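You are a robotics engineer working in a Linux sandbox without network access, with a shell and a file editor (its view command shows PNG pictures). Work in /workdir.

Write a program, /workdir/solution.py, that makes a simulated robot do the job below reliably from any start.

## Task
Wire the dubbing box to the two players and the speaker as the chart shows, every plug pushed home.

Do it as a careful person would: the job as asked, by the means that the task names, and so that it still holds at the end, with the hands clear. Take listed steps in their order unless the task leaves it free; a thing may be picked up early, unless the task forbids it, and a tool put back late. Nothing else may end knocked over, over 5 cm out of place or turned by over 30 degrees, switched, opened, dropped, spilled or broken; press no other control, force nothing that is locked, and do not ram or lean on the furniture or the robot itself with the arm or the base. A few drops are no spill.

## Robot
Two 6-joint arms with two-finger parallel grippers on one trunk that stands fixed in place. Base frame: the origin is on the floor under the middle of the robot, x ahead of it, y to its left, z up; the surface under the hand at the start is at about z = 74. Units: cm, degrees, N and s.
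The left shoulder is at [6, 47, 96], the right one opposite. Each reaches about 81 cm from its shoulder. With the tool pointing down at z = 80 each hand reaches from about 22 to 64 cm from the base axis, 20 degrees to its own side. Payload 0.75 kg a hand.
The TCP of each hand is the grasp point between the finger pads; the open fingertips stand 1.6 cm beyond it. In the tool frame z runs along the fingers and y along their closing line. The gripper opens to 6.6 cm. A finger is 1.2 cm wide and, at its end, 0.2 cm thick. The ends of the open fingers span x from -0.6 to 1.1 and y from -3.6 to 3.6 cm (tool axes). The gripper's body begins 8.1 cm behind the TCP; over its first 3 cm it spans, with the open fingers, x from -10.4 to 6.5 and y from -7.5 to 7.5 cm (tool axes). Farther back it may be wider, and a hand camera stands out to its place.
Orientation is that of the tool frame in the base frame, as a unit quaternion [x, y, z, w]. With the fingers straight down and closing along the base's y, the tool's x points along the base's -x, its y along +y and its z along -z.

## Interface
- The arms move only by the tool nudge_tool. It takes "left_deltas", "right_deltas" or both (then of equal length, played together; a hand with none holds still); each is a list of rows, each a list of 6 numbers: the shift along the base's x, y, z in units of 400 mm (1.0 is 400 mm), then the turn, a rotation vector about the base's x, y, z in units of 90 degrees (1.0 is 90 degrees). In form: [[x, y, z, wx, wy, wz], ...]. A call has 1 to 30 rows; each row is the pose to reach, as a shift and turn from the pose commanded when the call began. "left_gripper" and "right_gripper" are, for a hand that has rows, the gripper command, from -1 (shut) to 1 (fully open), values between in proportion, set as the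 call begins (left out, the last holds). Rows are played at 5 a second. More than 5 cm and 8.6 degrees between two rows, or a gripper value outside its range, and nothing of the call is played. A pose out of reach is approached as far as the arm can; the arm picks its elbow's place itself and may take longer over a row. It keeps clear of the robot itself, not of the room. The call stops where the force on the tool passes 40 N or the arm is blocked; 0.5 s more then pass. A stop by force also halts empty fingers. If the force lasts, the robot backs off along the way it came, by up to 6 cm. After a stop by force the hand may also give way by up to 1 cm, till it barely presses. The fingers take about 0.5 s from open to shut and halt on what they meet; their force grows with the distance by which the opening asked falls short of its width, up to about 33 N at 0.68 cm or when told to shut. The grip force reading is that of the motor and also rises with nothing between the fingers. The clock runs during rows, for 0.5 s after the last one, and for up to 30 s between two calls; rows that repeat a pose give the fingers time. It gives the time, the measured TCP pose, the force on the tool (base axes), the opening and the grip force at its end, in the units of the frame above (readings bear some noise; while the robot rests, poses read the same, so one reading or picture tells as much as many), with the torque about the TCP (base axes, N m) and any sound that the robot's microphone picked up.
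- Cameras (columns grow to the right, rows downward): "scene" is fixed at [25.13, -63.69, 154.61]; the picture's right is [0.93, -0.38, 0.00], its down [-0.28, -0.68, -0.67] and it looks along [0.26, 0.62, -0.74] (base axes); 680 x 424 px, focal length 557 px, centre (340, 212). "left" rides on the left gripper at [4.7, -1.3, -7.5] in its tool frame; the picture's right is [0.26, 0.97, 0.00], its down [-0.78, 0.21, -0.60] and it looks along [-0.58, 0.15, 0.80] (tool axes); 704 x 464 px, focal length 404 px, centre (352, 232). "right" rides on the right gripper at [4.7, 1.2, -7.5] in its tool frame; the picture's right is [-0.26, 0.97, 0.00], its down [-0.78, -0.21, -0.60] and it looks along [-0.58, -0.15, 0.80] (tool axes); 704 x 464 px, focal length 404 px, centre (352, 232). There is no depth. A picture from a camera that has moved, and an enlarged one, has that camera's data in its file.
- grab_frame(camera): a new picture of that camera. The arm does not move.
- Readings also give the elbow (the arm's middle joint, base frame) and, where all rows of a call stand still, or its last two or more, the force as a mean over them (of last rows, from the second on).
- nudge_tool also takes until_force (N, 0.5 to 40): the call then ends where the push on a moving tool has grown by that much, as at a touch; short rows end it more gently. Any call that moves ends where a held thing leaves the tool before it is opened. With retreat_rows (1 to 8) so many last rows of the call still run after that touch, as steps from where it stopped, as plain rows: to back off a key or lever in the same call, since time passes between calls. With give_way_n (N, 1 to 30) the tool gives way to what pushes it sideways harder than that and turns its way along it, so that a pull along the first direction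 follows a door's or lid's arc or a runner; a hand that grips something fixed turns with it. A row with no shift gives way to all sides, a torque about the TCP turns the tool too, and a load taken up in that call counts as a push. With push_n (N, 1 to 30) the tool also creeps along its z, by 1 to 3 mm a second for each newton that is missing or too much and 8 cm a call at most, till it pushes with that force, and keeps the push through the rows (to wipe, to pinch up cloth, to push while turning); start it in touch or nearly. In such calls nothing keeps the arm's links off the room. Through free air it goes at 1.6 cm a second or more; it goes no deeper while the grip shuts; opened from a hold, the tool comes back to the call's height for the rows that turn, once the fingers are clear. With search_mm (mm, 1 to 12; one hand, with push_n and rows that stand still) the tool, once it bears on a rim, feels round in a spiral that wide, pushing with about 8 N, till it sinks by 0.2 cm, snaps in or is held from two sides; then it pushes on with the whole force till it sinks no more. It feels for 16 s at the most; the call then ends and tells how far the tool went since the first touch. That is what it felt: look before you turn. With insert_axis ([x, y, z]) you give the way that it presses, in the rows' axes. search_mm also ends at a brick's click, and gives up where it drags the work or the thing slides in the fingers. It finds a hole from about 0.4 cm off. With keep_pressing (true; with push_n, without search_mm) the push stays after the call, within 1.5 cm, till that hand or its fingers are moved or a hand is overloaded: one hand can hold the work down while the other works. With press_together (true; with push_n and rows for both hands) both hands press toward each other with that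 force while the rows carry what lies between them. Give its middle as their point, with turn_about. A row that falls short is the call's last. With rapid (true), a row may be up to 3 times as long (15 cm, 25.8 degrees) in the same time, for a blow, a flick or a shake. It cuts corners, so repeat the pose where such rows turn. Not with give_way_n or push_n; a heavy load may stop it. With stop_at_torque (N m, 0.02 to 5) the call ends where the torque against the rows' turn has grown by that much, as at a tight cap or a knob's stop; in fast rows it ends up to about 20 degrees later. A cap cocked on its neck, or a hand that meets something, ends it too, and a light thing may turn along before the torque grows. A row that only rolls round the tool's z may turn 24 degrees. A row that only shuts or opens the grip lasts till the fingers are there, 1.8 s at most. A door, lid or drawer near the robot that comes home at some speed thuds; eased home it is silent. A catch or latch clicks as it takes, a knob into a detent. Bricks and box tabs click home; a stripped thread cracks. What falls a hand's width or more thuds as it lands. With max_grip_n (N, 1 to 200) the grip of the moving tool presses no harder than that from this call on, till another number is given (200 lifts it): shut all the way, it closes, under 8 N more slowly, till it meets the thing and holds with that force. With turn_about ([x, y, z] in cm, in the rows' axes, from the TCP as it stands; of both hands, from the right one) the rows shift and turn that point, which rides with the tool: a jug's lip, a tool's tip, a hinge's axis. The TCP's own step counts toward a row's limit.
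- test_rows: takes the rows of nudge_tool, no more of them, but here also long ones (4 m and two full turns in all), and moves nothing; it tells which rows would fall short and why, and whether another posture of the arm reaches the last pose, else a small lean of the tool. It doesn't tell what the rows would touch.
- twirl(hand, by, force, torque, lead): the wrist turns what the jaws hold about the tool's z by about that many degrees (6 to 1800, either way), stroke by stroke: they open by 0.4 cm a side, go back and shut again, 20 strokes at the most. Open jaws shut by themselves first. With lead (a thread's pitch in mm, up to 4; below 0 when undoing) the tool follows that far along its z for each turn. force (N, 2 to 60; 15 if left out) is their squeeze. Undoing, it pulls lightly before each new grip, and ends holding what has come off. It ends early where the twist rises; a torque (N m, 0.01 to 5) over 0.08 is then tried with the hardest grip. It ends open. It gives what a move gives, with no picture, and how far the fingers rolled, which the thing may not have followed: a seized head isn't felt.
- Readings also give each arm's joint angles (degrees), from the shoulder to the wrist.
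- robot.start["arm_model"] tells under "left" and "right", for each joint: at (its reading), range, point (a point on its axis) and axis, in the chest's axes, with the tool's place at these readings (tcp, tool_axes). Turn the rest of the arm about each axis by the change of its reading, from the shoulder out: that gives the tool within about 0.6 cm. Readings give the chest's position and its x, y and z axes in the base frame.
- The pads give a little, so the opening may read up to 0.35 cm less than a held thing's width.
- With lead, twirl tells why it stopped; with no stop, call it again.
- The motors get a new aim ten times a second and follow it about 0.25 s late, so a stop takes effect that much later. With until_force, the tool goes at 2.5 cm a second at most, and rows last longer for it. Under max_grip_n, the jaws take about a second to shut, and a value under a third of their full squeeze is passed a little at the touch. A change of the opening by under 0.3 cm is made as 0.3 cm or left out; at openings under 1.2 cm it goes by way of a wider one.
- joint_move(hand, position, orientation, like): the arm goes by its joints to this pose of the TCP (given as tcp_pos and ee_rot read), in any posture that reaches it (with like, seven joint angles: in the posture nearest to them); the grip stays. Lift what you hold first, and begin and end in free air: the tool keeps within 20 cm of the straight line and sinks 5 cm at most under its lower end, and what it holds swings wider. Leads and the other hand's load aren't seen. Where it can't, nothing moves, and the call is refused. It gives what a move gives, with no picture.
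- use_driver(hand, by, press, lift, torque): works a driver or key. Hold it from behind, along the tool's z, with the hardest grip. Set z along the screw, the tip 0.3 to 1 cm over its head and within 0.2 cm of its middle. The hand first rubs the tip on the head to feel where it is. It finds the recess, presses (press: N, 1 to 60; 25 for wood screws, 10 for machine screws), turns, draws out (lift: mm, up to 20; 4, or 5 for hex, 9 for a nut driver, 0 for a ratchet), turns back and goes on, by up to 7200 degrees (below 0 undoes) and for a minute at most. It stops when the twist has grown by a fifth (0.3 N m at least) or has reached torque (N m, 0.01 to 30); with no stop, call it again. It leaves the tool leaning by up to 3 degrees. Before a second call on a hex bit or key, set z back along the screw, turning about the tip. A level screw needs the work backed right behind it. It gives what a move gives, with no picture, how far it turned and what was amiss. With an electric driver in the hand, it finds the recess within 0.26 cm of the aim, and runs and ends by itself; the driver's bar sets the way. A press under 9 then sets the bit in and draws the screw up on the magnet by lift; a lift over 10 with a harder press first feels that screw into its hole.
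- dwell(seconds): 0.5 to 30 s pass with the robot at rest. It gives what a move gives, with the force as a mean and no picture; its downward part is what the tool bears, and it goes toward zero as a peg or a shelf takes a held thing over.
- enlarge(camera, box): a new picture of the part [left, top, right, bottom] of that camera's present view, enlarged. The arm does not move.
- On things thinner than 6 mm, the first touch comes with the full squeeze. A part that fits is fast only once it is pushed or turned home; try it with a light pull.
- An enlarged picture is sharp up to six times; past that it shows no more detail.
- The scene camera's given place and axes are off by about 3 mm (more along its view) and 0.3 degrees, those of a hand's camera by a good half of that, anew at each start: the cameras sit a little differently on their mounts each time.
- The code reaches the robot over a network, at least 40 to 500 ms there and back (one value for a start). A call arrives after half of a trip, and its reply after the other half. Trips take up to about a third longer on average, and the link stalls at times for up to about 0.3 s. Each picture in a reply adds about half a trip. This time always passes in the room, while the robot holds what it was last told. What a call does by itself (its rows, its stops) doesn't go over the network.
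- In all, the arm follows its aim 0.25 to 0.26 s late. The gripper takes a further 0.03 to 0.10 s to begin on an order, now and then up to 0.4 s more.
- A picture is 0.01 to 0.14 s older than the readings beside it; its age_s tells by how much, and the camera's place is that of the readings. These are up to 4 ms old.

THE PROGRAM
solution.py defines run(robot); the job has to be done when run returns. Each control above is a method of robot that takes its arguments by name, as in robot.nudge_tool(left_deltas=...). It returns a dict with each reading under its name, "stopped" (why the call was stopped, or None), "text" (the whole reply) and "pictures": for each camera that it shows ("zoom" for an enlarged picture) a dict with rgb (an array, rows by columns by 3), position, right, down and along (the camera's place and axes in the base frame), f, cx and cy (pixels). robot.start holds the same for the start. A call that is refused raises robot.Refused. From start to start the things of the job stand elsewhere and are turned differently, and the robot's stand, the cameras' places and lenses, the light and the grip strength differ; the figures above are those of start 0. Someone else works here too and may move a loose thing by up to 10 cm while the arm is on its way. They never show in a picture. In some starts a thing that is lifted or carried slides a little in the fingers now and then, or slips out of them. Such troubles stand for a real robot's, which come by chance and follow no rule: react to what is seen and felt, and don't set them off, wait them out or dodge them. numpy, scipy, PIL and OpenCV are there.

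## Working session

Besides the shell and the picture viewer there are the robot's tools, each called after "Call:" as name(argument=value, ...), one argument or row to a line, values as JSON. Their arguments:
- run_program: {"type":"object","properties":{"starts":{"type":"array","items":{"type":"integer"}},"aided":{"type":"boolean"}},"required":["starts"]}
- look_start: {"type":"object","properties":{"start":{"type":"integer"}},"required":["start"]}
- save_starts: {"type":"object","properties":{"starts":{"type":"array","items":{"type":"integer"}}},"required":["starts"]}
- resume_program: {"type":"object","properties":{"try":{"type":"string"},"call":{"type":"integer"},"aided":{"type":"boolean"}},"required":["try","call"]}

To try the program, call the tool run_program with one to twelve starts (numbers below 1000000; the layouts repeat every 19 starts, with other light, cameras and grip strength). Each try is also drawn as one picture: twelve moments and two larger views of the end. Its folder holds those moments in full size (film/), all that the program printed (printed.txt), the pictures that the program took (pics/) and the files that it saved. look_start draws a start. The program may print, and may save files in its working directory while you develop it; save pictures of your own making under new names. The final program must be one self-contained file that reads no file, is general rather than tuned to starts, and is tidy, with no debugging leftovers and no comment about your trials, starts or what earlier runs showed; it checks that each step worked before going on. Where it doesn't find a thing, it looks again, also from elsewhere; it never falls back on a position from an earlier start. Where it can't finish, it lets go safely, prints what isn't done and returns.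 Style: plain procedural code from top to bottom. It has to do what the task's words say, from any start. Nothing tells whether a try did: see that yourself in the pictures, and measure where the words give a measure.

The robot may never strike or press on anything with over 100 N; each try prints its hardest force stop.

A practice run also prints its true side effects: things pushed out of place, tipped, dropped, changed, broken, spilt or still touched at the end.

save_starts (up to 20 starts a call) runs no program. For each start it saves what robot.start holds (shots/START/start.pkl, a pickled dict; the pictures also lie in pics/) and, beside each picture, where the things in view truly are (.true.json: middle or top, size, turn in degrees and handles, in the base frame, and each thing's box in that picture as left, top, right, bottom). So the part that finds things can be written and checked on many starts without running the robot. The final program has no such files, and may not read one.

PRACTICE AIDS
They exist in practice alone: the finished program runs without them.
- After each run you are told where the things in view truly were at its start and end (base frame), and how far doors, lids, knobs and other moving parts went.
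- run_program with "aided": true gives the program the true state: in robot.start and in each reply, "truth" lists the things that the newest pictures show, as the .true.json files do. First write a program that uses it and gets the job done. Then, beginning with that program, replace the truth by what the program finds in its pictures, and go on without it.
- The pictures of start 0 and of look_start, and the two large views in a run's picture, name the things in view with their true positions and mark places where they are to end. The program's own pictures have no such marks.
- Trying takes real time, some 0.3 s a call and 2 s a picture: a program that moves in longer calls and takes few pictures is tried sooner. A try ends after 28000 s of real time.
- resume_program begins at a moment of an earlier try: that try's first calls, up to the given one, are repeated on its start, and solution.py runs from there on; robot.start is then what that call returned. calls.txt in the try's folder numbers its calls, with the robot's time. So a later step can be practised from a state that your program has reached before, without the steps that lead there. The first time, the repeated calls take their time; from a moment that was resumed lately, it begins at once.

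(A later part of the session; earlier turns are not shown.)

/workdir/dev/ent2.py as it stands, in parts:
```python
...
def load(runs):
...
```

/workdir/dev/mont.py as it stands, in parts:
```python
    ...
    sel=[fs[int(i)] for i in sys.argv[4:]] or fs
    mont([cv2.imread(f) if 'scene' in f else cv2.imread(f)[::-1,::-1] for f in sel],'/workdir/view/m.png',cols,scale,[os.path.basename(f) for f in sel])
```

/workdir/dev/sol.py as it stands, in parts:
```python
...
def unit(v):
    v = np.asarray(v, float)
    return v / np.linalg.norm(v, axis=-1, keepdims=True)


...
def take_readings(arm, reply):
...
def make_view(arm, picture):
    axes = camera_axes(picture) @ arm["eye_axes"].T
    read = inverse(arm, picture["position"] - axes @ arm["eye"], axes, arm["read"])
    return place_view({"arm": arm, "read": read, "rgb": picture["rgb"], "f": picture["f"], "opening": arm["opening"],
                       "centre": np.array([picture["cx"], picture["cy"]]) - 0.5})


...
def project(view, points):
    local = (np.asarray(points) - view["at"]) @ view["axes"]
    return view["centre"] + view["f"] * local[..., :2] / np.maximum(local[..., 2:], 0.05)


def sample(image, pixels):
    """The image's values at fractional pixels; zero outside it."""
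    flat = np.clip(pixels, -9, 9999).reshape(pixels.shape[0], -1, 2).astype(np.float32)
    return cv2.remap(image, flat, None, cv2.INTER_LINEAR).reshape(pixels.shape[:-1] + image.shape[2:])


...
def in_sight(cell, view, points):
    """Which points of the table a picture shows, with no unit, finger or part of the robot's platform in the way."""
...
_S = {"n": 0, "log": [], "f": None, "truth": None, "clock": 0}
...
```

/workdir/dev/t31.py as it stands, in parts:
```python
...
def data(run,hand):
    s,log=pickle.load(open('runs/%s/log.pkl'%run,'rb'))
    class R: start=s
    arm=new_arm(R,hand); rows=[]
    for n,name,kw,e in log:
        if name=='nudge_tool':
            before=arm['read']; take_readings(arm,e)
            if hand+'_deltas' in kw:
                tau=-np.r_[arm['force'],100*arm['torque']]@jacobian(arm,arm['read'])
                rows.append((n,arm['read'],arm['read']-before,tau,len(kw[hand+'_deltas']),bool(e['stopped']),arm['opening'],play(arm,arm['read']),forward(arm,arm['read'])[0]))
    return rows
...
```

```bash
cd /workdir; cat src/p4_plugs.py
```

```text
# ---------------------------------------------------------------- seeing plugs

HUES = {"red": (3.5, 0.65), "orange": (24, 0.74), "yellow": (47, 0.67), "green": (127, 0.42), "blue": (221, 0.59)}
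COLOURS = [*HUES, "white"]
WARMTH = 6.0    # how much the white lead's cream tint counts, beside its brightness, against the grey table

# A plug along its axis, from its middle (cm): sleeve, body, pin.
SLEEVE_END, BODY_REAR, BODY_FRONT, PIN_TIP = -2.5, -1.5, 1.1, 2.5
BODY_RADIUS, CORD_RADIUS = 0.65, 0.2


def white_balance(views):
    """A camera's colour cast, taken from the grey surfaces that it has seen."""
    pixels = np.concatenate([view["rgb"][:200:4, ::4].reshape(-1, 3) for view in views]).astype(np.float32)
    pixels = pixels[(pixels.min(1) > 40) & (pixels.min(1) > 0.7 * pixels.max(1))]
    return np.median(pixels / pixels.mean(1, keepdims=True), 0)


def colour_signal(view, colour):
    """How much of a lead's colour each pixel holds, and the pixel's brightness."""
    rgb = cv2.GaussianBlur(view["rgb"].astype(np.float32), (0, 0), 0.9) / view["arm"]["cast"]
    grey = rgb.mean(2)
    if colour == "white":
        red, green, blue = np.moveaxis(np.log(rgb + 6), 2, 0)
        pale = np.clip((0.32 - red + blue) / 0.12, 0, 1) * np.clip(2 - np.abs(green - 0.7 * red - 0.3 * blue) / 0.06, 0, 1)
        return grey * pale * np.exp(WARMTH * np.minimum(red - blue, 0.15)), grey
    pure = cv2.cvtColor(np.float32([[[*HUES[colour], 1]]]), cv2.COLOR_HSV2RGB)[0, 0]
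    tint = pure / pure.mean() - 1
    amount = rgb @ (tint / (tint @ tint))
    stray = np.abs(rgb @ (np.cross(tint, unit(np.ones(3))) / (tint @ tint)).astype(np.float32))
    allowed = (0.6 if colour in ("green", "blue") else 0.18) * np.abs(amount) + 2
    return np.maximum(amount, 0) * np.clip(2.5 - 2 * stray / allowed, 0, 1), grey


def table_points(cell, view, pixels, height=0.0):
    """Where the pixels' rays come down to that height above the table."""
    rays = np.concatenate([(pixels - view["centre"]) / view["f"], np.ones(pixels.shape[:-1] + (1,))], -1) @ view["axes"].T
    return view["at"] + rays * (cell["table"] + height - view["at"][2]) / np.minimum(rays[..., 2:], -0.01)


def in_sight(cell, view, points):
    """Which points of the table a picture shows, with no unit, finger or part of the robot's platform in the way."""
    p, axes = view["tool"]
    pixels, rays = project(view, points), points - view["at"]
    upward = rays / np.minimum(rays[..., 2:], -0.01)
    seen = np.all((pixels > -1) & (pixels < view["arm"]["size"]), -1) & (clearance(cell, points) > 0)
    seen &= np.all((points[..., :2] - table_corner(cell)) * [1, -1] > -2, -1)
    seen &= (points + upward * (PLATFORM_TOP - points[..., 2:]))[..., 0] > PLATFORM_FRONT - 0.5
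    for height in (1.5, 3.5, 6, 9):
        seen &= room_from_units(cell, points + height * upward) > 0
    eye, rays = (view["at"] - p) @ axes, rays @ axes
    for z in np.linspace(-4, 1.8, 14):
        low, high, thickness = (np.interp(z, FINGERS[::-1, 0], sizes) for sizes in FINGERS[::-1, 1:].T)
        x, y, _ = np.moveaxis(eye + rays * (z - eye[2]) / np.maximum(rays[..., 2:], 0.01), -1, 0)
        seen &= outside(low - x, x - high, np.abs(np.abs(y) - (view["opening"] + thickness) / 2) - thickness / 2) > 0.15
    return seen


def colour_share(cell, view, colour):
    """From 0 to 1, how surely each pixel shows a lead. White is what stands out from the table round it."""
    signal, grey = colour_signal(view, colour)
    if colour != "white":
        return np.clip((signal / (grey + 6) - 0.3) / 0.35, 0, 1)
    step = int(np.clip(0.6 * view["f"] / (view["at"][2] - cell["table"]), 8, 24))
    pixels = np.moveaxis(np.mgrid[step // 2:grey.shape[0]:step, step // 2:grey.shape[1]:step][::-1], 0, -1)
    values = sample(signal, pixels)
    bare = in_sight(cell, view, table_points(cell, view, pixels)) & (values > 0.5 * sample(grey, pixels))
    around = np.lib.stride_tricks.sliding_window_view(np.pad(np.where(bare, values, 999), 5, constant_values=999), (11, 11))
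    around = np.sort(around.reshape(bare.shape + (-1,)), -1)
    ground = np.take_along_axis(around, np.sum(around < 999, -1, keepdims=True) // 2, -1)[..., 0]
    return np.clip((signal / (cv2.resize(ground, grey.shape[::-1]) + 2) - 1.15) / 0.2, 0, 1)


def half_widths(share):
    """How many pixels deep each pixel lies within a patch of colour."""
    return cv2.distanceTransform(cv2.medianBlur((share > 0.5).astype(np.uint8), 3), cv2.DIST_L2, 5)


def plug_outline(middle, axis, eye):
    """Points on a plug's outline as seen from the eye, with tangents, outward directions and which are in sight."""
    ahead = (eye - middle) @ axis
    near = eye - middle - ahead * axis
    height = max(np.linalg.norm(near), 1.0)
    near = unit(near)
    side = np.cross(axis, near)
    rows = []
    for sign in (1, -1):
        rows += [(s, BODY_RADIUS, sign * np.arccos(BODY_RADIUS / height), 0, 0) for s in np.linspace(-1.3, 0.85, 12)]
        graze = np.arccos(np.clip((0.42 + 0.15 * (ahead - BODY_REAR)) / height, -0.9, 0.9))
        rows += [(s, 0.42 + 0.15 * (s - BODY_REAR), sign * graze, 0.15, 0) for s in np.linspace(-2.42, -1.7, 5)]
        rows += [(BODY_FRONT, 0.6, sign * (a if ahead < BODY_FRONT else np.pi - a), 0, 1)
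                 for a in np.linspace(0.1, 1.1, 6)]
        rows += [(-1.46, 0.62, sign * (a if ahead > BODY_REAR else np.pi - a), 0, -1) for a in (0.9, 1.05, 1.2)]
    s, radius, angle, slope, end = np.array(rows).T[..., None]
    spoke = np.cos(angle) * near + np.sin(angle) * side
    tangents = np.where(end == 0, axis + slope * spoke, np.cross(axis, spoke))
    hidden = (slope > 0) & (s > BODY_REAR - 0.1 - 0.5 * abs(ahead - BODY_REAR) / height)
    return middle + s * axis + radius * spoke, tangents, np.where(end == 0, spoke, end * axis), ~hidden[:, 0]


def outline_edges(view, signal, colour, middle, axis, reach):
    """Search up to reach cm across the expected outline for the plug's true edge."""
    points, tangents, outward, usable = plug_outline(middle, axis, view["at"])
    pixels = project(view, points)
    normals = unit((project(view, points + 0.01 * tangents) - pixels) @ [[0, 1], [-1, 0]] + 1e-12)
    normals *= np.sign(np.sum(normals * (project(view, points + 0.01 * outward) - pixels), 1, keepdims=True) + 1e-12)
    scale = view["f"] / max((middle - view["at"]) @ view["axes"][:, 2], 1.0)
    half = max(1.5, 0.035 * scale)
    steps = np.arange(-np.ceil(2 * reach * scale) - 2, np.ceil(2 * reach * scale) + 3) / 2
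    inside, outside = (sample(signal, pixels[:, None] + (steps + d)[:, None] * normals[:, None]) for d in (-half, half))
    fall = (inside - outside) / (np.percentile(inside, 80, axis=1, keepdims=True) + 6)
    strength = fall if colour == "white" else fall * np.clip(1.4 - outside / (inside + 1e-3), 0, 1)
    best = np.argmax(strength * (1 - 0.3 * (steps / steps[-1]) ** 2), 1)
    peak = fall[np.arange(len(best)), best]
    weight = np.maximum(fall - 0.5 * peak[:, None], 0) * (np.abs(steps - steps[best, None]) < 2 * half) + 1e-9
    found = pixels + (weight @ steps / weight.sum(1))[:, None] * normals
    usable &= np.all((pixels > 4) & (pixels < np.array(signal.shape[::-1]) - 5), 1)
    if colour == "white" and view.get("light collar"):
        usable &= (points - middle) @ axis < BODY_FRONT - 0.7
    if view["opening"] < 1.7:
        x, y, z = ((points - view["tool"][0]) @ view["tool"][1]).T
        covered = (x < 1.0) & ((x > -0.55) | (y * view["arm"]["eye"][1] > 0))
        usable &= ~(covered & (np.abs(y) > view["opening"] / 2 - 0.15) & (z < 3.5))
    return found, normals, usable, peak > (0.12 if colour == "white" else 0.2), scale


def fit_plug(sights, colour, middle, axis, prior, reaches=(0.3, 0.2, 0.12, 0.08)):
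    """Fit a plug's pose to its outline in (view, signal) pairs; prior(middle, axis) gives further misfits."""
    for reach in reaches:
        edges = [outline_edges(view, signal, colour, middle, axis, reach) for view, signal in sights]
        across = np.linalg.svd(axis[None])[2][1:]

        def misfit(x):
            moved, turned = middle + x[:3], unit(axis + x[3:] @ across)
            parts = []
            for (view, _), (found, normals, usable, strong, scale) in zip(sights, edges):
                off = np.sum((project(view, plug_outline(moved, turned, view["at"])[0]) - found) * normals, 1)
                parts.append(off[usable & strong] / (0.5 + 0.012 * scale))
            return np.concatenate(parts), np.asarray(prior(moved, turned), float)

        x = np.zeros(5)
        off, belief = misfit(x)
        start = np.r_[off, belief]
        slopes = np.array([np.concatenate(misfit(1e-4 * e)) - start for e in np.eye(5)]).T / 1e-4
        for width in (8, 4, 2.5, 2, 2):
            now = start + slopes @ x
            weight = np.r_[1 / (1 + (now[:len(off)] / width) ** 2) ** 2, np.ones(len(belief))]
            firmness = (slopes.T * weight) @ slopes + np.diag([4, 4, 4, 10, 10])
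            x = -np.linalg.solve(firmness, (slopes.T * weight) @ start)
        off = misfit(x)[0]
        middle, axis = middle + x[:3], unit(axis + x[3:] @ across)
    in_sight = sum(e[2].sum() for e in edges)
    return {"colour": colour, "middle": middle, "axis": axis, "sights": sights,
            "match": np.sum(np.abs(off) < 2.2) / max(in_sight, 25)}


def best_fit(sights, colour, prior, guesses):
    """Fit a plug from one guessed (middle, axis) after another till it fits well."""
    best = {"match": -1}
    for middle, axis in guesses:
        if best["match"] < 0.9:
            plug = fit_plug(sights, colour, middle, axis, prior, (0.4, 0.3, 0.2, 0.12, 0.08, 0.06))
            best = plug if plug["match"] > best["match"] + 0.02 else best
    return best


def plug_likeness(view, share, middles, axes):
    """Up to 1, how much the lead's colour lies in the shape of a plug, for each of these poses."""
    sight = unit(view["at"] - middles)
    side = unit(np.cross(axes, sight))
    slant = np.abs(np.sum(axes * sight, -1))
    rim = BODY_RADIUS * slant / np.sqrt(1.01 - slant**2)
    marks = [(s, t, 0, 1.0) for s in (-1.25, -0.55, 0.15, 0.85) for t in (-0.45, 0, 0.45)]
    marks += [(-1.9, 0, 0, 1.5), (-2.35, 0, 0, 1.5), (-2.9, 0, 0, 1.5)]
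    marks += [(s, t, 0, -0.8) for s in (-1.25, -0.55, 0.15, 0.85) for t in (-0.9, 0.9)]
    marks += [(1.35, t, 1, -1.5) for t in (-0.4, 0.4)] + [(-1.95, t, -0.6, -1.5) for t in (-0.58, 0.58)]
    marks += [(1.35, 0, 1, -0.7), (2.9, 0, 0, -1.0)]
    s, t, extra, weight = np.array(marks).T
    points = middles[:, None] + (s + extra * rim[:, None])[..., None] * axes[:, None] + t[:, None] * side[:, None]
    return (sample(share - 0.5, project(view, points)) + 0.5) @ weight / weight[weight > 0].sum()


def reversed_plug(middle, axis):
    """The pose of a plug that has its body in the same place but points the other way."""
    return middle + (BODY_FRONT + BODY_REAR) * axis, -axis


def fit_lying(cell, sights, colour, middle, axis):
    """Fit a plug that lies flat on the table or, where that fits badly, one that is propped up."""
    height = cell["table"] + BODY_RADIUS
    flat = fit_plug(sights, colour, middle, axis, lambda m, a: [(m[2] - height) / 0.2, a[2] / 0.06])
    if flat["match"] > 0.85:
        return flat
    propped = fit_plug(sights, colour, flat["middle"], flat["axis"], lambda m, a: [m[2] - height - 0.5, a[2] / 0.3])
    return propped if propped["match"] > flat["match"] + 0.1 and propped["middle"][2] > height else flat


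def find_lying(cell, view, colour):
    """The plugs of one colour that lie on the table, or hang low over it, in a picture; the surest first."""
    share, sights = colour_share(cell, view, colour), [(view, colour_signal(view, colour)[0])]
    thick = half_widths(share)
    rows, columns = np.nonzero((thick > 2) & (thick >= cv2.dilate(thick, np.ones((5, 5)))))
    spots = table_points(cell, view, np.stack([columns, rows], 1), BODY_RADIUS)
    radius = thick[rows, columns] * ((spots - view["at"]) @ view["axes"][:, 2]) / view["f"]
    likely = (radius > 0.34) & (radius < 1.4) & (unit(spots - view["at"])[:, 2] < -0.55) & in_sight(cell, view, spots)
    grid = np.meshgrid(np.radians(np.arange(0, 360, 10)), np.linspace(-1, 1.25, 10), [-0.25, 0, 0.25])
    headings, along, aside = (g.ravel() for g in grid)
    shifts = (about(2, headings) @ np.stack([along, aside, 0 * along], 1)[..., None])[..., 0]
    tried, guesses = [], []
    for spot in spots[likely][np.argsort(np.abs(radius[likely] - BODY_RADIUS))]:
        if len(tried) < 60 and all(np.linalg.norm(spot - other) > 0.7 for other in tried):
            tried.append(spot)
            for lift in (0, 1.5, 3):
                middles = spot + lift * (view["at"] - spot) / (view["at"] - spot)[2] + shifts
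                scores = plug_likeness(view, share, middles, level(headings)) - 0.025 * lift
                best = np.argmax(scores)
                guesses.append((scores[best], spot + shifts[best], middles[best], level(headings[best])))
    plugs, tried = [], []
    for score, spot, middle, axis in sorted(guesses, key=lambda guess: -guess[0]):
        if score > 0.45 and len(tried) < 8 and all(np.linalg.norm(spot - other) > 1.1 for other in tried):
            tried.append(spot)
            fits = [fit_lying(cell, sights, colour, *pose) for pose in ((middle, axis), reversed_plug(middle, axis))]
            for fit in fits:
                fit["sureness"] = (fit["match"] + plug_likeness(view, share, fit["middle"][None], fit["axis"][None])[0]) / 2
            plug = max(fits, key=lambda fit: fit["sureness"])
            if plug["sureness"] > 0.6 and all(np.linalg.norm(plug["middle"] - p["middle"]) > 1.1 for p in plugs):
                plugs.append(plug)
    return sorted(plugs, key=lambda plug: -plug["sureness"])


def lead_mask(cell, view):
    """Where a picture shows any of the leads."""
    return np.max([colour_share(cell, view, colour) for colour in COLOURS], 0)


def clutter(view, mask, spot, axis, near):
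    """How much of the places where the fingertips would come down beside a spot is taken by leads."""
    along, aside = np.meshgrid(np.linspace(-0.5, 0.5, 7), np.outer([1, -1], near + np.linspace(0, 0.5, 4)))
    points = spot + along[..., None] * axis + aside[..., None] * unit(np.cross(axis, view["at"] - spot))
    return sample(mask, project(view, points)).mean()


def trace_cord(cell, view, colour, start, heading):
    """Points along a cord, a centimetre apart, from a start on it as far as the picture shows it."""
    share = cv2.GaussianBlur(colour_share(cell, view, colour), (0, 0), 1.5)
    kinks, bends = (g.ravel() for g in np.meshgrid(np.linspace(-0.45, 0.45, 19), np.linspace(-0.35, 0.35, 11)))
    turns = kinks[:, None] + bends[:, None] * np.arange(14) / 4
    points = [table_points(cell, view, project(view, start), CORD_RADIUS + 0.1)]
    while len(points) < 45:
        arcs = points[-1] + np.cumsum(level(heading + turns), 1) / 4
        scores = sample(share, project(view, arcs)).mean(1) - 0.3 * np.abs(kinks) - 0.3 * np.abs(bends)
        best = np.argmax(scores)
        if scores[best] < 0.25:
            break
        points.append(arcs[best, 3])
        heading += turns[best, 3]
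    return np.array(points)


def seated_middle(cell, k):
    return cell["sockets"][k] - BODY_FRONT * socket_axes(cell, k)[:, 0]


def find_standing(cell, view, k, colour, asides=(0, 0.5, -0.5)):
    """The plug that stands in a socket, with the gap between its body and the collar. It is sought so far aside."""
    view["light collar"] = SOCKET_SHADE[k] > 0      # a white plug's front doesn't show against it
    signal, grey = colour_signal(view, colour)
    axes, home = socket_axes(cell, k), seated_middle(cell, k)

    def prior(middle, axis):
        return np.r_[(middle - home)[2] / 0.25, axis @ axes[:, 1:] / [0.15, 0.06]]

    plug = best_fit([(view, signal)], colour, prior, [(home + axes @ [into, aside, 0], axes[:, 0])
                                                      for aside in asides for into in (0, -0.6, 0.6, -1.2, 1.3)])
    gaps = np.arange(-0.3, 1.5, 0.025)
    eye = (view["at"] - plug["middle"]) @ axes
    angles = np.arctan2(eye[2], eye[1]) + np.linspace(-1.4, 1.4, 41)
    spokes = np.stack([np.cos(angles), np.sin(angles)], 1) @ axes[:, 1:].T
    centres = plug["middle"] + (BODY_FRONT + gaps)[:, None, None] * plug["axis"]
    inner, outer = (sample(grey, project(view, centres + (COLLAR_RADIUS + d) * spokes)) for d in (-0.06, 0.06))
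    rim = np.tanh(SOCKET_SHADE[k] * np.log((inner + 8) / (outer + 8)) / 0.35).mean(1)
    deeper = 0.1 * (view["light collar"] and colour != "white")     # a light collar's rim reads so much deeper than its face
    return dict(plug, gap=gaps[np.argmax(ndimage.gaussian_filter1d(rim, 1.5))] - deeper, rim=rim.max())


def measure_held(arm):
    """Look at the plug in the fingers and note how it sits there. Returns the picture, or None if the plug is not there."""
    held = arm["held"]
    p, axes = tool_pose(arm)
    view = look_enlarged(arm, p + axes @ held["middle"], 1.7)
    p, axes = view["tool"]
    sights = [(view, colour_signal(view, held["colour"])[0])]

    def prior(middle, axis):
        axis = axis @ axes * np.sign(axis @ axes @ held["axis"])
        return np.r_[((middle - p) @ axes - held["middle"] * [1, 0, 1]) / [0.6, 0.2, 0.4],
                     (axis - held["axis"] * [1, 0, 1]) / [0.25, 0.02, 0.25]]

    guesses = [(p + axes @ (held["middle"] + slide * held["axis"]), axes @ about(1, tilt) @ held["axis"])
               for slide in (0, 0.6, -0.6) for tilt in (0, 0.25, -0.25)]
    best = best_fit(sights, held["colour"], prior, guesses + [reversed_plug(*guesses[0])])
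    if best["match"] > 0.5:
        arm["held"] = dict(held, middle=(best["middle"] - p) @ axes, axis=best["axis"] @ axes)
    D("  held", arm["held"]["middle"], "lean", np.degrees(lean_of(arm["held"])), "skew", arm["held"]["axis"][1], "match", best["match"], "open", arm["opening"])  #DBG
    return view if best["match"] > 0.6 else None


def caught_cord(cell, view, held):
    """Whether a cord hangs at the fingertips beside the held plug; there it shows thicker than it would on the table."""
    p, axes = view["tool"]
    pixels = np.dstack(np.indices(view["rgb"].shape[:2])[::-1])

    def scale(point):
        return view["f"] / ((p + axes @ point - view["at"]) @ view["axes"][:, 2])

    def around(point, radius):
        return np.linalg.norm(pixels - project(view, p + axes @ point), axis=2) < radius * scale(point)

    tips, shares = np.array([0.7, 0, 1.8]), {colour: colour_share(cell, view, colour) for colour in COLOURS}
    plug = np.any([around(held["middle"] + s * held["axis"], 0.72) for s in np.linspace(SLEEVE_END - 1, BODY_FRONT, 14)], 0)
    signal = colour_signal(view, held["colour"])[0]
    shares[held["colour"]] *= ~plug & (signal > 0.4 * np.median(signal[around(held["middle"], 0.5)]))   # no sheen on the fingers
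    widths = np.array([half_widths(share)[around(tips, 1.5)].max() for share in shares.values()]) / scale(tips)
    D("  stray", widths)  #DBG
    return widths.max() > 0.88 * CORD_RADIUS
```

```bash
cd /workdir; cat dev/ent2.py; grep -n "collar\|hover\|enter\|HOME" runs/031_start234/dbg.txt | cut -c1-120 | sed -n 1,110p
```

```text
import re,glob,sys,numpy as np,pickle
np.set_printoptions(precision=2,suppress=True,linewidth=200)
num=lambda s:[float(x) for x in re.findall(r'-?\d+\.?\d*',s)]
def load(runs):
    A=[]
    for f in sorted(sum([glob.glob('/workdir/runs/%s*/dbg.txt'%r) for r in runs],[])):
        for l in open(f):
            if 'PLAN' in l: hand=l.split()[4][0]; col=l.split()[3]; k=0
            m=re.search(r'held (\[.*?\]) lean (\S+) skew (\S+) match (\S+)',l)
            if m: held=num(m[1])+[float(m[2]),float(m[3]),float(m[4])]
            m=re.search(r'^\[(\d+).*collar (\w+ \w+) (\[.*?\]) (\S+) roll (\S+) cost \S+ (\[.*\])',l)
            if m: A.append({'run':f.split('/')[-2].replace('start',''),'n':int(m[1]),'k':m[2],'e':[],'H':[],'hand':hand,'col':col,'att':k,'ok':0,'roll':float(m[5]),'q':num(m[6]),'seen':float(m[4]),'held':held}); k+=1
            m=re.search(r'hover (\[.*?\])',l)
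            if m: A[-1]['H'].append(num(m[1]))
            m=re.search(r'enter \d+ (\[.*?\])',l)
            if m: A[-1]['e'].append(num(m[1]))
            if 'HOME' in l: A[-1]['ok']=1
    return [a for a in A if a['e']]
AIMS=np.array([(0.02, 0.07), (0.03, 0.13), (0.0, 0.04), (0.09, 0.17), (-0.07, 0.1), (0.02, -0.07), (0.02, 0.25)])
if __name__=='__main__':
    A=load(sys.argv[1:]); print(len(A),sum(1-a['ok'] for a in A))
    for a in A:
        s=1 if a['hand']=='l' else -1
        a['h']=np.array(a['H'][-1][1:])*[s,1]; a['err']=a['h']-AIMS[a['att']]
    h=np.array([a['h'] for a in A]); ok=np.array([a['ok'] for a in A])
    ye=np.array([-1,-.1,-.05,0,.05,.1,.15,1]); ze=np.array([-1,-.1,-.05,0,.05,.1,.15,.2,1])
    print('rows z, cols outward',ye)
    for j in range(len(ze)-2,-1,-1):
        print('%5.2f'%ze[j],' '.join('%3d/%-3d'%((1-ok[m]).sum(),m.sum()) for i in range(len(ye)-1) for m in [(h[:,0]>=ye[i])&(h[:,0]<ye[i+1])&(h[:,1]>=ze[j])&(h[:,1]<ze[j+1])]))
    for run in sorted({a['run'] for a in A}):
        B=[a for a in A if a['run']==run and a['hand']=='r']
        if len(B)>7:
            e=np.array([a['err'] for a in B]); i=np.array([a['e'][-1][1:] for a in B if a['ok']])*[-1,1]
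            print(run,len(B),sum(1-a['ok'] for a in B),'err',e.mean(0),e.std(0),'in',i.mean(0),i.std(0))
13:[54 102s]   collar port 1 [-0.1 -0. 0.05] 1.0 roll 5.0 cost 0.6 [38. 61. 54. -15. 44. 49.]
14:[55 105s]     hover [-0.81 0.42 0.53]
15:[56 106s]     hover [-1.14 0.14 0.13]
16:[57 108s]     hover [-0.88 -0.06 -0.24]
17:[58 109s]     hover [-0.59 0.05 -0.2]
18:[59 111s]     hover [-0.35 -0.09 -0.07]
19:[60 112s]     hover [-1.03 0.04 0.36]
20:[61 114s]     hover [-1. -0.1 -0.02]
21:[62 115s]     hover [-0.79 0. -0.1]
22:[63 117s]     hover [-0.47 -0.08 0.01]
23:[64 118s]     hover [-0.33 -0.14 0.02]
24:[65 120s]     enter 0 [0.1 -0.07 0.02] [-12.78 -6.96 2.2]
25:[66 122s]     enter 1 [0.43 -0. 0.05] [-2.91 -0.97 2.8]
26:[67 123s]     enter 3 [0.68 0.01 0.05] [-6.82 -1.63 2.7]
33:[74 133s]   HOME right red 3 0 True [1.45 0.11 0.01]
44:[93 168s]   collar tape RIGHT [-0.1 -0.01 0.04] 0.87 roll 25.0 cost 0.86 [40. 64. 53. 2. 29. 44.]
45:[94 171s]     hover [-1.16 0.06 0.07]
46:[95 172s]     hover [-1.15 -0.06 -0.24]
47:[96 174s]     hover [-0.67 0.16 -0.07]
48:[97 175s]     hover [-0.45 0.35 0.34]
49:[98 177s]     hover [-0.29 -0.04 -0.05]
50:[99 178s]     enter 0 [-0.09 0.05 -0.12] [-13.17 -8.9 4.7]
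51:[100 180s]     enter 1 [-0.08 0.09 -0.17] [-22.7 -13.53 7.4]
52:[101 182s]     enter 3 [-0.06 0.1 -0.22] [-13.05 -6.2 5.9]
53:[102 184s]     enter 6 [-0.05 0.11 -0.23] [-22.28 -11.04 7.5]
55:[107 188s]   collar tape RIGHT [-0.1 -0.02 0.05] 1.0 roll 25.0 cost 1.02 [40. 64. 54. 2. 27. 45.]
56:[108 190s]     hover [-1.11 -0.13 0.01]
57:[109 192s]     hover [-1.06 -0.17 0.04]
58:[110 194s]     hover [-0.82 0.12 -0.01]
59:[111 195s]     hover [-0.48 -0.06 0.06]
60:[112 196s]     hover [-0.3 -0.09 0.06]
61:[113 198s]     enter 0 [0.05 -0.06 0.04] [-13.16 -7.8 2.]
62:[114 200s]     enter 1 [0.37 -0.04 -0.05] [-17.08 -10.98 3.6]
63:[115 202s]     enter 3 [0.54 -0.04 -0.04] [-13.45 -6.6 4.9]
64:[116 203s]     enter 6 [0.72 -0.02 -0.04] [-18.87 -10.06 3.8]
71:[124 215s]   HOME right red 2 1 False [1.34 0.02 -0.]
93:[160 279s]   collar port 6 [-0.16 0.04 0.08] 1.0 roll 0.0 cost 0.32 [19. 47. 85. -18. 25. 33.]
94:[161 281s]     hover [-0.95 -0. 0.16]
95:[162 283s]     hover [-0.93 -0.03 -0.16]
96:[163 285s]     hover [-0.71 -0.09 -0.03]
97:[164 286s]     hover [-0.53 -0.08 -0.03]
98:[165 288s]     hover [-0.39 -0.07 -0.07]
99:[166 289s]     hover [-0.81 -0.01 0.45]
100:[167 291s]     hover [-0.94 0.03 -0.01]
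101:[168 292s]     hover [-0.7 -0.03 0.07]
102:[169 294s]     hover [-0.64 0.01 -0.]
103:[170 295s]     hover [-0.41 -0.09 -0.03]
104:[171 297s]     enter 0 [-0.04 -0.1 -0.06] [-10.13 -2.99 1.6]
105:[172 298s]     enter 1 [-0.04 -0.13 -0.15] [-16.73 -3.02 4.7]
106:[173 300s]     enter 3 [-0.01 -0.06 -0.18] [-21.76 -4.96 6.4]
107:[174 302s]     enter 6 [0.01 -0.04 -0.32] [-25.05 -4.73 7.4]
109:[179 306s]   collar port 6 [-0.2 0.07 0.09] 1.0 roll 0.0 cost 0.36 [19. 46. 86. -18. 26. 34.]
110:[180 309s]     hover [-1.29 -0.08 -0.]
111:[181 310s]     hover [-1.08 0.03 -0.]
112:[182 312s]     hover [-0.72 0. 0.13]
113:[183 313s]     hover [-0.49 -0.08 0.14]
114:[184 315s]     hover [-0.35 -0.07 0.06]
115:[185 317s]     enter 0 [0.03 0. 0.16] [-9.62 -1.6 1.5]
116:[186 318s]     enter 1 [0.36 -0.03 0.] [-12.23 -2.27 3.]
117:[187 320s]     enter 3 [0.67 -0.05 -0.01] [-14.04 -3.65 2.9]
124:[193 329s]   HOME right yellow 8 1 True [1.43 -0.07 -0.04]
```

```bash
cd /workdir; ls -t view | head -20; ls -t dev | head -20; cat dev/e10.py; cat dev/e11.py; ls runs | tail -50 | tr '\n' ' '
```

```text
m.png
b.png
a.png
p.png
f.png
p2.png
m2.png
sc4.png
sc3.png
sc2.png
sc1.png
sc0.png
t31.py
sol.py
e12.py
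ent2.py
pat.py
__pycache__
t30.py
br.sh
e11.py
t18b.py
crop.py
sc.py
e10.py
t29.py
e9.py
t28.py
t27.py
ent.py
t26.py
cmd.py

def run(robot):
    global TIME_LIMIT, drive, plan_move, let_go
    TIME_LIMIT = 800
    cell = {"arms": {hand: new_arm(robot, hand) for hand in HANDS}, "table": 74.0, "views": [], "plugged": {},
            "wiring": {colour: [SOCKET_NAME.index(name) for name in names] for colour, names in CHART.items()},
            "last seen": {colour: [] for colour in CHART}}
    drive0, plan0, let0 = drive, plan_move, let_go
    def drive(arm, *a, **k):
        r = drive0(arm, *a, **k)
        if arm["held"] and tool_pose(arm)[0][2] > 100: robot.grab_frame(camera="scene")
        return r
    def let_go(arm):
        r = let0(arm); robot.grab_frame(camera="scene"); return r
    v = START() // 19 - 100
    first = {"blue": v & 1, "orange": v >> 1 & 1, "green": v & 1}
    def plan_move(cell, plugs, *a):
        if len(plugs) == 2 and plugs[0]["colour"] in first:
            plugs = [sorted(plugs, key=lambda p: p["middle"][0])[first.pop(plugs[0]["colour"])]]
        return plan0(cell, plugs, *a)
    survey(cell)
    look_over_table(cell)
    for y in (12, 4, -4): look_down(cell, np.array([33, y, 74.0]))
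    order = [["blue", "orange", "green"], ["orange", "blue", "green"], ["green", "blue", "orange"]][v >> 2]
    if v < 8: first.pop("green")
    D("VARIANT", order, first)
    for colour in order:
        wire_lead(cell, colour, 0.0)
    D("END", cell["plugged"])

def run(robot):
    global TIME_LIMIT, park
    TIME_LIMIT = 900
    cell = {"arms": {hand: new_arm(robot, hand) for hand in HANDS}, "table": 74.0, "views": [], "plugged": {},
            "wiring": {colour: [SOCKET_NAME.index(name) for name in names] for colour, names in CHART.items()},
            "last seen": {colour: [] for colour in CHART}}
    global let_go
    let0 = let_go
    def let_go(arm):
        r = let0(arm); robot.grab_frame(camera="scene"); return r
    survey(cell)
    look_over_table(cell)
    for heading in (0, 0.8):
        for colour in ["blue", "orange", "green"]:
            wire_lead(cell, colour, heading)
    D("END", cell["plugged"])
026_start6 027_start211 027_start212 027_start216 027_start217 027_start219 027_start220 027_start221 027_start223 027_start224 027_start225 027_start226 027_start227 028_start1902 028_start1921 028_start1940 028_start1959 028_start1978 028_start1997 028_start2016 028_start2035 028_start2054 028_start2073 028_start2092 028_start2111 029_start2130 029_start2149 029_start2168 029_start2187 029_start2206 029_start2225 029_start2244 029_start2263 029_start2282 029_start2301 030_start228 030_start229 030_start230 030_start231 030_start232 030_start233 030_start234 030_start235 030_start236 030_start237 030_start238 030_start239 031_start230 031_start234 032_start230 
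```

```bash
cd /workdir; python3 -c "
from PIL import Image
for n in 'abpf': print(n, Image.open('view/%s.png'%n).size)
"; cat dev/t30.py | head -60; ls runs/028_start1902 runs/031_start230 | head -60
```

```text
a (1408, 232)
b (704, 232)
p (1200, 700)
f (1280, 800)
import sys,pickle,time; sys.path.insert(0,'dev')
from sol import *
import sol; sol._S['f']=sys.stdout
run='029_start2149'; n=476
cell=pickle.load(open('runs/%s/cell_476.pkl'%run,'rb')); s,log=pickle.load(open('runs/%s/log.pkl'%run,'rb'))
e=[x for x in log if x[0]==n and x[1]!='keep'][0][3]
arm=cell['arms']['left']; p=dict(e['pictures']['left']); p['rgb']=cv2.imdecode(p['rgb'],1)[:,:,::-1]
view=make_view(arm,p)
for a in ((0,.5,-.5),(1.1,-1.1,1.8,-1.8),(2.5,3.2)):
    t=time.time(); g=find_standing(cell,view,0,'green',a); print(g['match'],g['gap'],g['rim'],(g['middle']-seated_middle(cell,0))@socket_axes(cell,0),g['axis']@socket_axes(cell,0),time.time()-t)
print(cell['units'])
c0=pickle.load(open('runs/%s/cell_45.pkl'%run,'rb')); print(c0['units'])
print([ (t['name'],t.get('centre'),t.get('yaw')) for t in s['truth'] if 'plug' not in t['name'] and 'lead' not in t['name']])
print([ (t['name'],t.get('centre'),t.get('yaw')) for t in e['truth'] if 'plug' not in t['name'] and 'lead' not in t['name']])
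runs/028_start1902:
calls.txt
cell_121.pkl
cell_133.pkl
cell_143.pkl
cell_159.pkl
cell_197.pkl
cell_218.pkl
cell_281.pkl
cell_328.pkl
cell_376.pkl
cell_441.pkl
cell_46.pkl
cell_496.pkl
cell_549.pkl
cell_65.pkl
dbg.txt
film.png
log.pkl
printed.txt
solution.py

runs/031_start230:
calls.txt
cell_133.pkl
cell_166.pkl
cell_201.pkl
cell_234.pkl
cell_267.pkl
cell_303.pkl
cell_321.pkl
cell_357.pkl
cell_39.pkl
cell_392.pkl
cell_411.pkl
cell_451.pkl
cell_518.pkl
cell_57.pkl
cell_582.pkl
cell_664.pkl
cell_736.pkl
cell_74.pkl
cell_806.pkl
cell_882.pkl
dbg.txt
film
film.png
log.pkl
pics
printed.txt
solution.py
```

View /workdir/view/b.png

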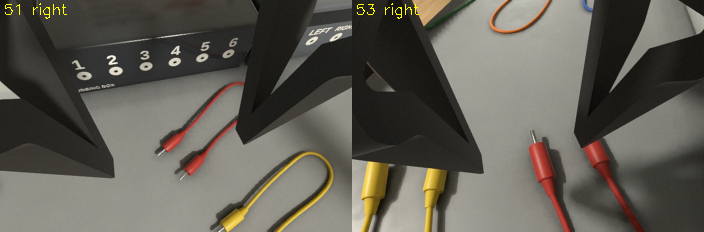

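```bash
cd /workdir; cat > dev/mos.py <<'EOF'
import sys,pickle,glob; sys.path.insert(0,'dev')
from sol import *
import sol; sol._S['f']=sys.stdout
def mosaic(run, first, last, scale=14, ys=(45,-45), xs=(66,12)):
    cell=pickle.load(open(sorted(glob.glob('runs/%s/cell_*.pkl'%run),key=lambda f:int(f.split('_')[-1][:-4]))[0],'rb'))
    s,log=pickle.load(open('runs/%s/log.pkl'%run,'rb'))
    X,Y=np.meshgrid(np.arange(xs[0],xs[1],-1/scale),np.arange(ys[0],ys[1],-1/scale),indexing='ij')
    P=np.dstack([X,Y,0*X+cell['table']+0.3]); out=np.zeros(X.shape+(3,),np.uint8); best=np.zeros(X.shape)
    for n,name,kw,e in log:
        if first<=n<=last and name=='grab_frame' and kw['camera']!='scene':
            arm=cell['arms'][kw['camera']]; take_readings(arm,e); p=dict(e['pictures'][kw['camera']]); p['rgb']=cv2.imdecode(p['rgb'],1)[:,:,::-1]
            v=make_view(arm,p)
            q=P[::4,::4]; w=in_sight(cell,v,q).astype(np.uint8); w=cv2.erode(w,np.ones((3,3)))*(-unit(q-v['at'])[...,2])**2/np.linalg.norm(q-v['at'],axis=-1)
            w=cv2.resize(w,X.shape[::-1],interpolation=cv2.INTER_NEAREST)
            im=sample(np.ascontiguousarray(v['rgb']),project(v,P)); m=w>best; out[m]=im[m]; best[m]=w[m]
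    for x in range(20,int(xs[0]),10): cv2.putText(out,str(x),(2,int((xs[0]-x)*scale)),0,0.5,(255,255,0))
    for y in range(-40,41,10): cv2.putText(out,str(y),(int((ys[0]-y)*scale),12),0,0.5,(255,255,0))
    return out
if __name__=='__main__':
    cv2.imwrite('view/m.png',mosaic(sys.argv[1],int(sys.argv[2]),int(sys.argv[3]))[:,:,::-1])
EOF
python3 dev/mos.py 028_start1902 28 46; grep -n "PLAN\|found\|HOME\|carry\|CAUGHT\|tow\|END" runs/031_start230/dbg.txt | cut -c1-170 | sed -n 1,70p
```

```text
3:[41 62s]  found red 1 [([52.2, -37.9, 74.1] 99, 1.0), ([48.5, -38.7, 74.3] 98, 0.99)] 
5:[43 66s]  PLAN red right direct port 1 [25. 0. -7.] 3.04
14:[54 81s]   CAUGHT
15:[59 93s]  found red 1 [([52.3, -37.9, 74.2] 95, 1.0), ([48.8, -38.5, 74.3] 94, 1.0), ([48.7, -40.4, 74.4] -99, 0.68)] 
17:[61 97s]  PLAN red right for right port 1 [-12. 0. -21.] 18.67
24:[68 106s]   carry [51. -37. 112.] [40. -18. 112.] [40. -10. 79.]
25:[76 125s]  found red 1 [([39.6, -9.9, 74.3] 90, 1.0), ([40.2, -18.9, 74.] -71, 0.86), ([39.9, -11.7, 74.4] -74, 0.62)] 
27:[78 130s]  PLAN red right direct port 1 [25. 0. 0.] 1.01
33:[85 138s]   carry [40. -11. 112.] [42. -13. 112.] [50. -12. 81.]
56:[112 179s]   HOME right red 3 0 False [1.04 0.16 -0.05]
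74:[135 208s]  found red 1 [([41., -11.1, 74.2] 152, 1.0)] 
76:[137 213s]  PLAN red right direct tape RIGHT [25. 0. 0.] 1.11
82:[144 222s]   carry [42. -12. 91.] [42. -5. 87.] [50. -5. 81.]
99:[164 252s]   HOME right red 2 0 True [1.4 -0.01 0.02]
100:[168 259s]  found yellow 1 [([34.4, -34.2, 74.4] 70, 1.0), ([38.3, -36., 74.5] 63, 1.0), ([37.2, -37.7, 74.5] -132, 0.6)] 
102:[170 262s]  PLAN yellow right direct port 6 [25. 0. 0.] 1.43
108:[177 272s]   carry [37. -36. 113.] [42. -33. 113.] [50. -32. 81.]
126:[199 305s]   HOME right yellow 8 0 True [1.5 -0.03 -0.08]
127:[203 310s]  found yellow 1 [([37.8, -31.9, 74.5] -48, 1.0)] 
129:[205 313s]  PLAN yellow right direct video VIDEO [25. 0. 0.] 1.35
135:[212 323s]   carry [37. -31. 85.] [42. -42. 88.] [50. -42. 81.]
153:[232 350s]   HOME right yellow 9 0 True [1.47 0.03 -0.1]
154:[236 356s]  found white 1 [([41.8, -19.4, 74.6] 108, 0.91), ([43.4, -19.2, 74.7] 100, 0.91)] 
156:[238 360s]  PLAN white right direct port 2 [25. 0. 0.] 1.87
162:[245 369s]   carry [44. -20. 129.] [37. -17. 129.] [50. -16. 81.]
179:[265 403s]   HOME right white 4 0 True [1.23 0.15 0.02]
180:[269 408s]  found white 1 [([29.2, -10.7, 74.8] 123, 0.94)] 
182:[271 413s]  PLAN white right direct tape LEFT [25. 0. 0.] 2.03
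188:[278 422s]   carry [37. -12. 104.] [37. -0. 99.] [50. -0. 81.]
210:[301 457s]   HOME right white 1 0 True [1.29 0.08 -0.02]
211:[306 467s]  found blue 1 [([47.1, 22.9, 74.3] 61, 1.0), ([43.5, 24.8, 74.2] 61, 1.0), ([45.9, 21.4, 74.4] -133, 0.62)] 
213:[308 470s]  PLAN blue left for right port 5 [25. 0. 0.] 3.34
220:[315 479s]   carry [43. 24. 130.] [33. 3. 130.] [36. -9. 79.]
222:[326 508s]  found blue 2 [([37., -10.1, 74.1] -63, 1.0), ([35.5, 5.1, 74.3] -24, 0.92)] 
224:[328 512s]  PLAN blue right direct port 5 [25. 0. 0.] 1.23
230:[335 520s]   carry [37. -9. 130.] [36. -29. 130.] [50. -28. 80.]
247:[355 554s]   HOME right blue 7 0 True [1.44 0.02 -0.11]
248:[359 559s]  found blue 1 [([33.8, -31.3, 74.2] -58, 1.0)] 
250:[361 563s]  PLAN blue right direct video LEFT [25. 0. 0.] 1.6
256:[370 574s]   carry [37. -30. 106.] [36. -47. 100.] [50. -47. 81.]
273:[390 605s]   HOME right blue 10 0 True [1.44 -0.02 -0.13]
274:[395 613s]  found orange 1 [([34.4, 29.1, 74.3] 87, 1.0), ([40.4, 27.6, 74.4] 107, 1.0), ([34.1, 27.3, 74.4] -106, 0.62)] 
276:[397 617s]  PLAN orange left for right port 4 [25. 0. 0.] 3.04
283:[404 626s]   carry [37. 28. 130.] [33. 4. 130.] [36. -9. 79.]
284:[419 663s]  found orange 3 [([37.1, -10., 74.4] -59, 1.0), ([41.1, 27.1, 74.4] 50, 1.0)] 
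286:[422 670s]  PLAN orange right direct port 4 [25. 0. 0.] 1.16
292:[429 678s]   carry [37. -9. 130.] [35. -25. 130.] [50. -24. 81.]
309:[449 712s]   HOME right orange 6 0 True [1.38 0.02 -0.02]
310:[464 734s]  found orange 5 [([33.9, 5.5, 74.3] 68, 1.0)] 
312:[467 742s]  PLAN orange right direct video RIGHT [20. 0. 0.] 2.49
318:[474 751s]   carry [37. 5. 113.] [35. -51. 115.] [50. -51. 81.]
336:[497 788s]   HOME right orange 11 0 False [1.03 0.03 -0.22]
350:[546 854s]  found green 12 [] 
362:[628 962s]  found green 21 [] 
374:[700 1060s]  found green 16 [] 
386:[770 1152s]  found green 15 [] 
399:[846 1253s]  found green 19 [] 
411:[916 1345s]  found green 16 [] 
423:[953 1392s] END ['green lead in speaker INPUT', 'green lead in port 3'] cpu 35.48Traceback (most recent call last):
  File "/workdir/dev/mos.py", line 20, in <module>
    cv2.imwrite('view/m.png',mosaic(sys.argv[1],int(sys.argv[2]),int(sys.argv[3]))[:,:,::-1])
                             ~~~~~~^^^^^^^^^^^^^^^^^^^^^^^^^^^^^^^^^^^^^^^^^^^^^^^
  File "/workdir/dev/mos.py", line 11, in mosaic
    arm=cell['arms'][kw['camera']]; take_readings(arm,e); p=dict(e['pictures'][kw['camera']]); p['rgb']=cv2.imdecode(p['rgb'],1)[:,:,::-1]
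                                    ~~~~~~~~~~~~~^^^^^^^
  File "/workdir/dev/sol.py", line 130, in take_readings
    read = np.array(reply[hand + "_joint angles"])[[0, 1, 3, 4, 5, 6]]
                    ~~~~~^^^^^^^^^^^^^^^^^^^^^^^^
KeyError: 'left_joint angles'
```

View /workdir/view/m.png

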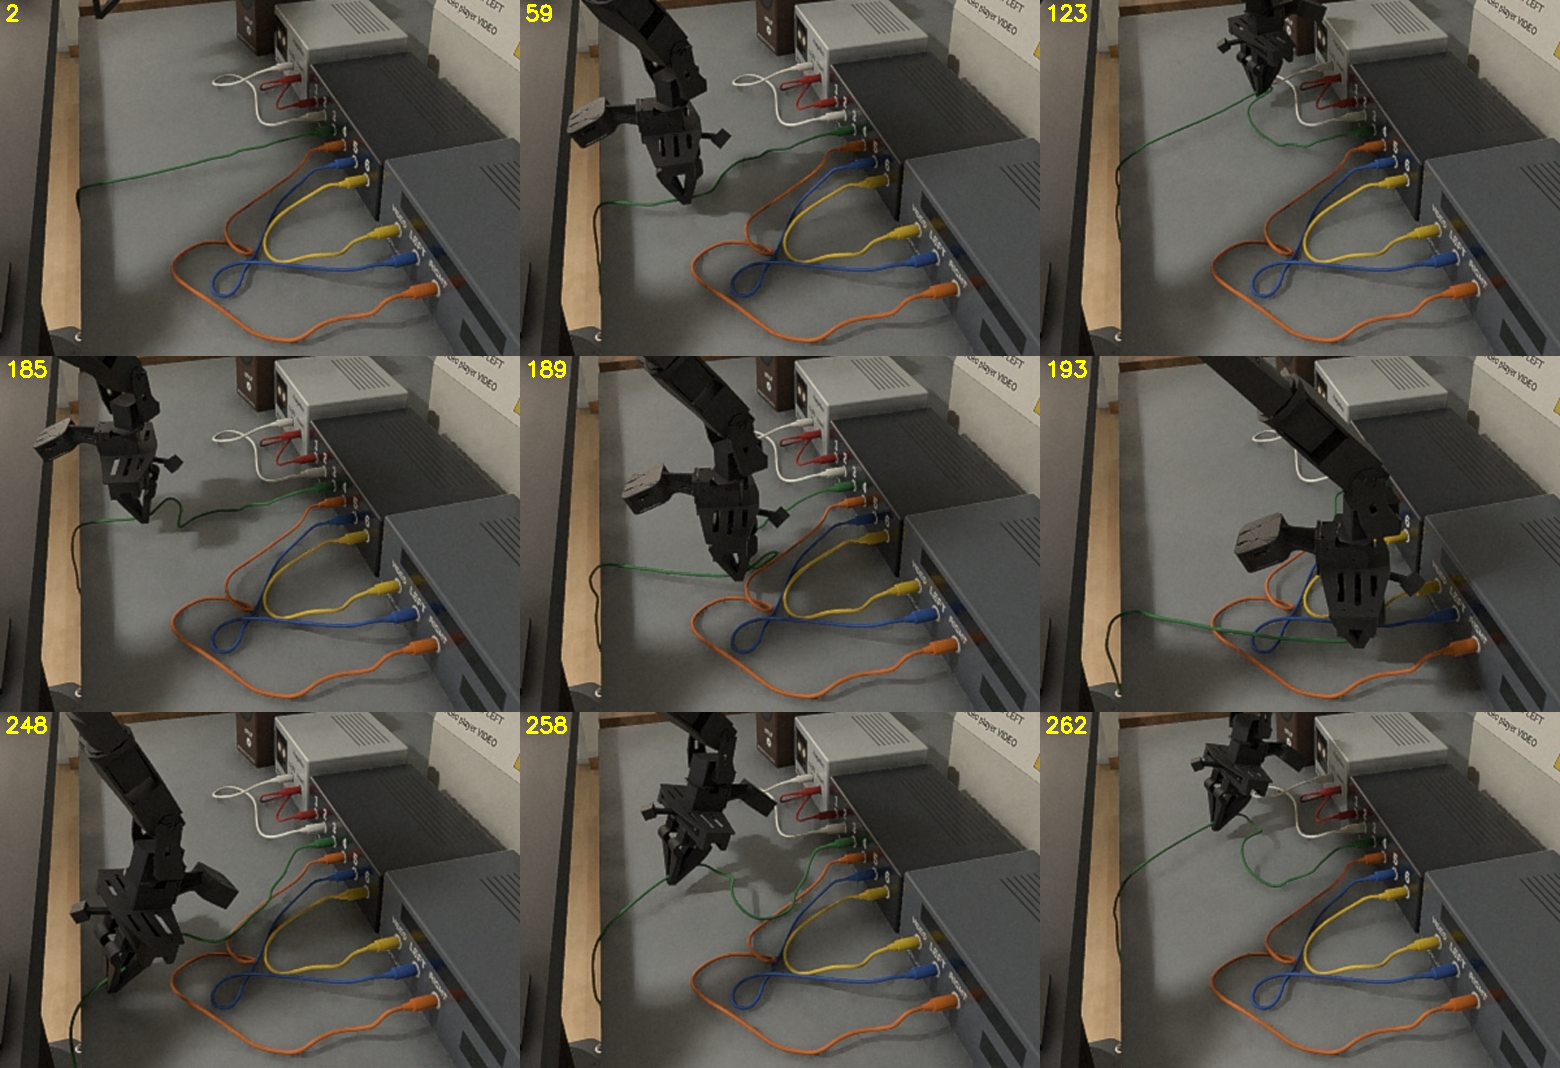

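```bash
cd /workdir; python3 - <<'EOF'
s=open('dev/mos.py').read()
s=s.replace("""        if first<=n<=last and name==""","""        if name=='nudge_tool':
            for a in cell['arms'].values(): take_readings(a,e)
        if first<=n<=last and name==""").replace(" take_readings(arm,e); p="," p=")
open('dev/mos.py','w').write(s)
EOF
python3 dev/mos.py 028_start1902 28 46
```

```text
(no output)
```

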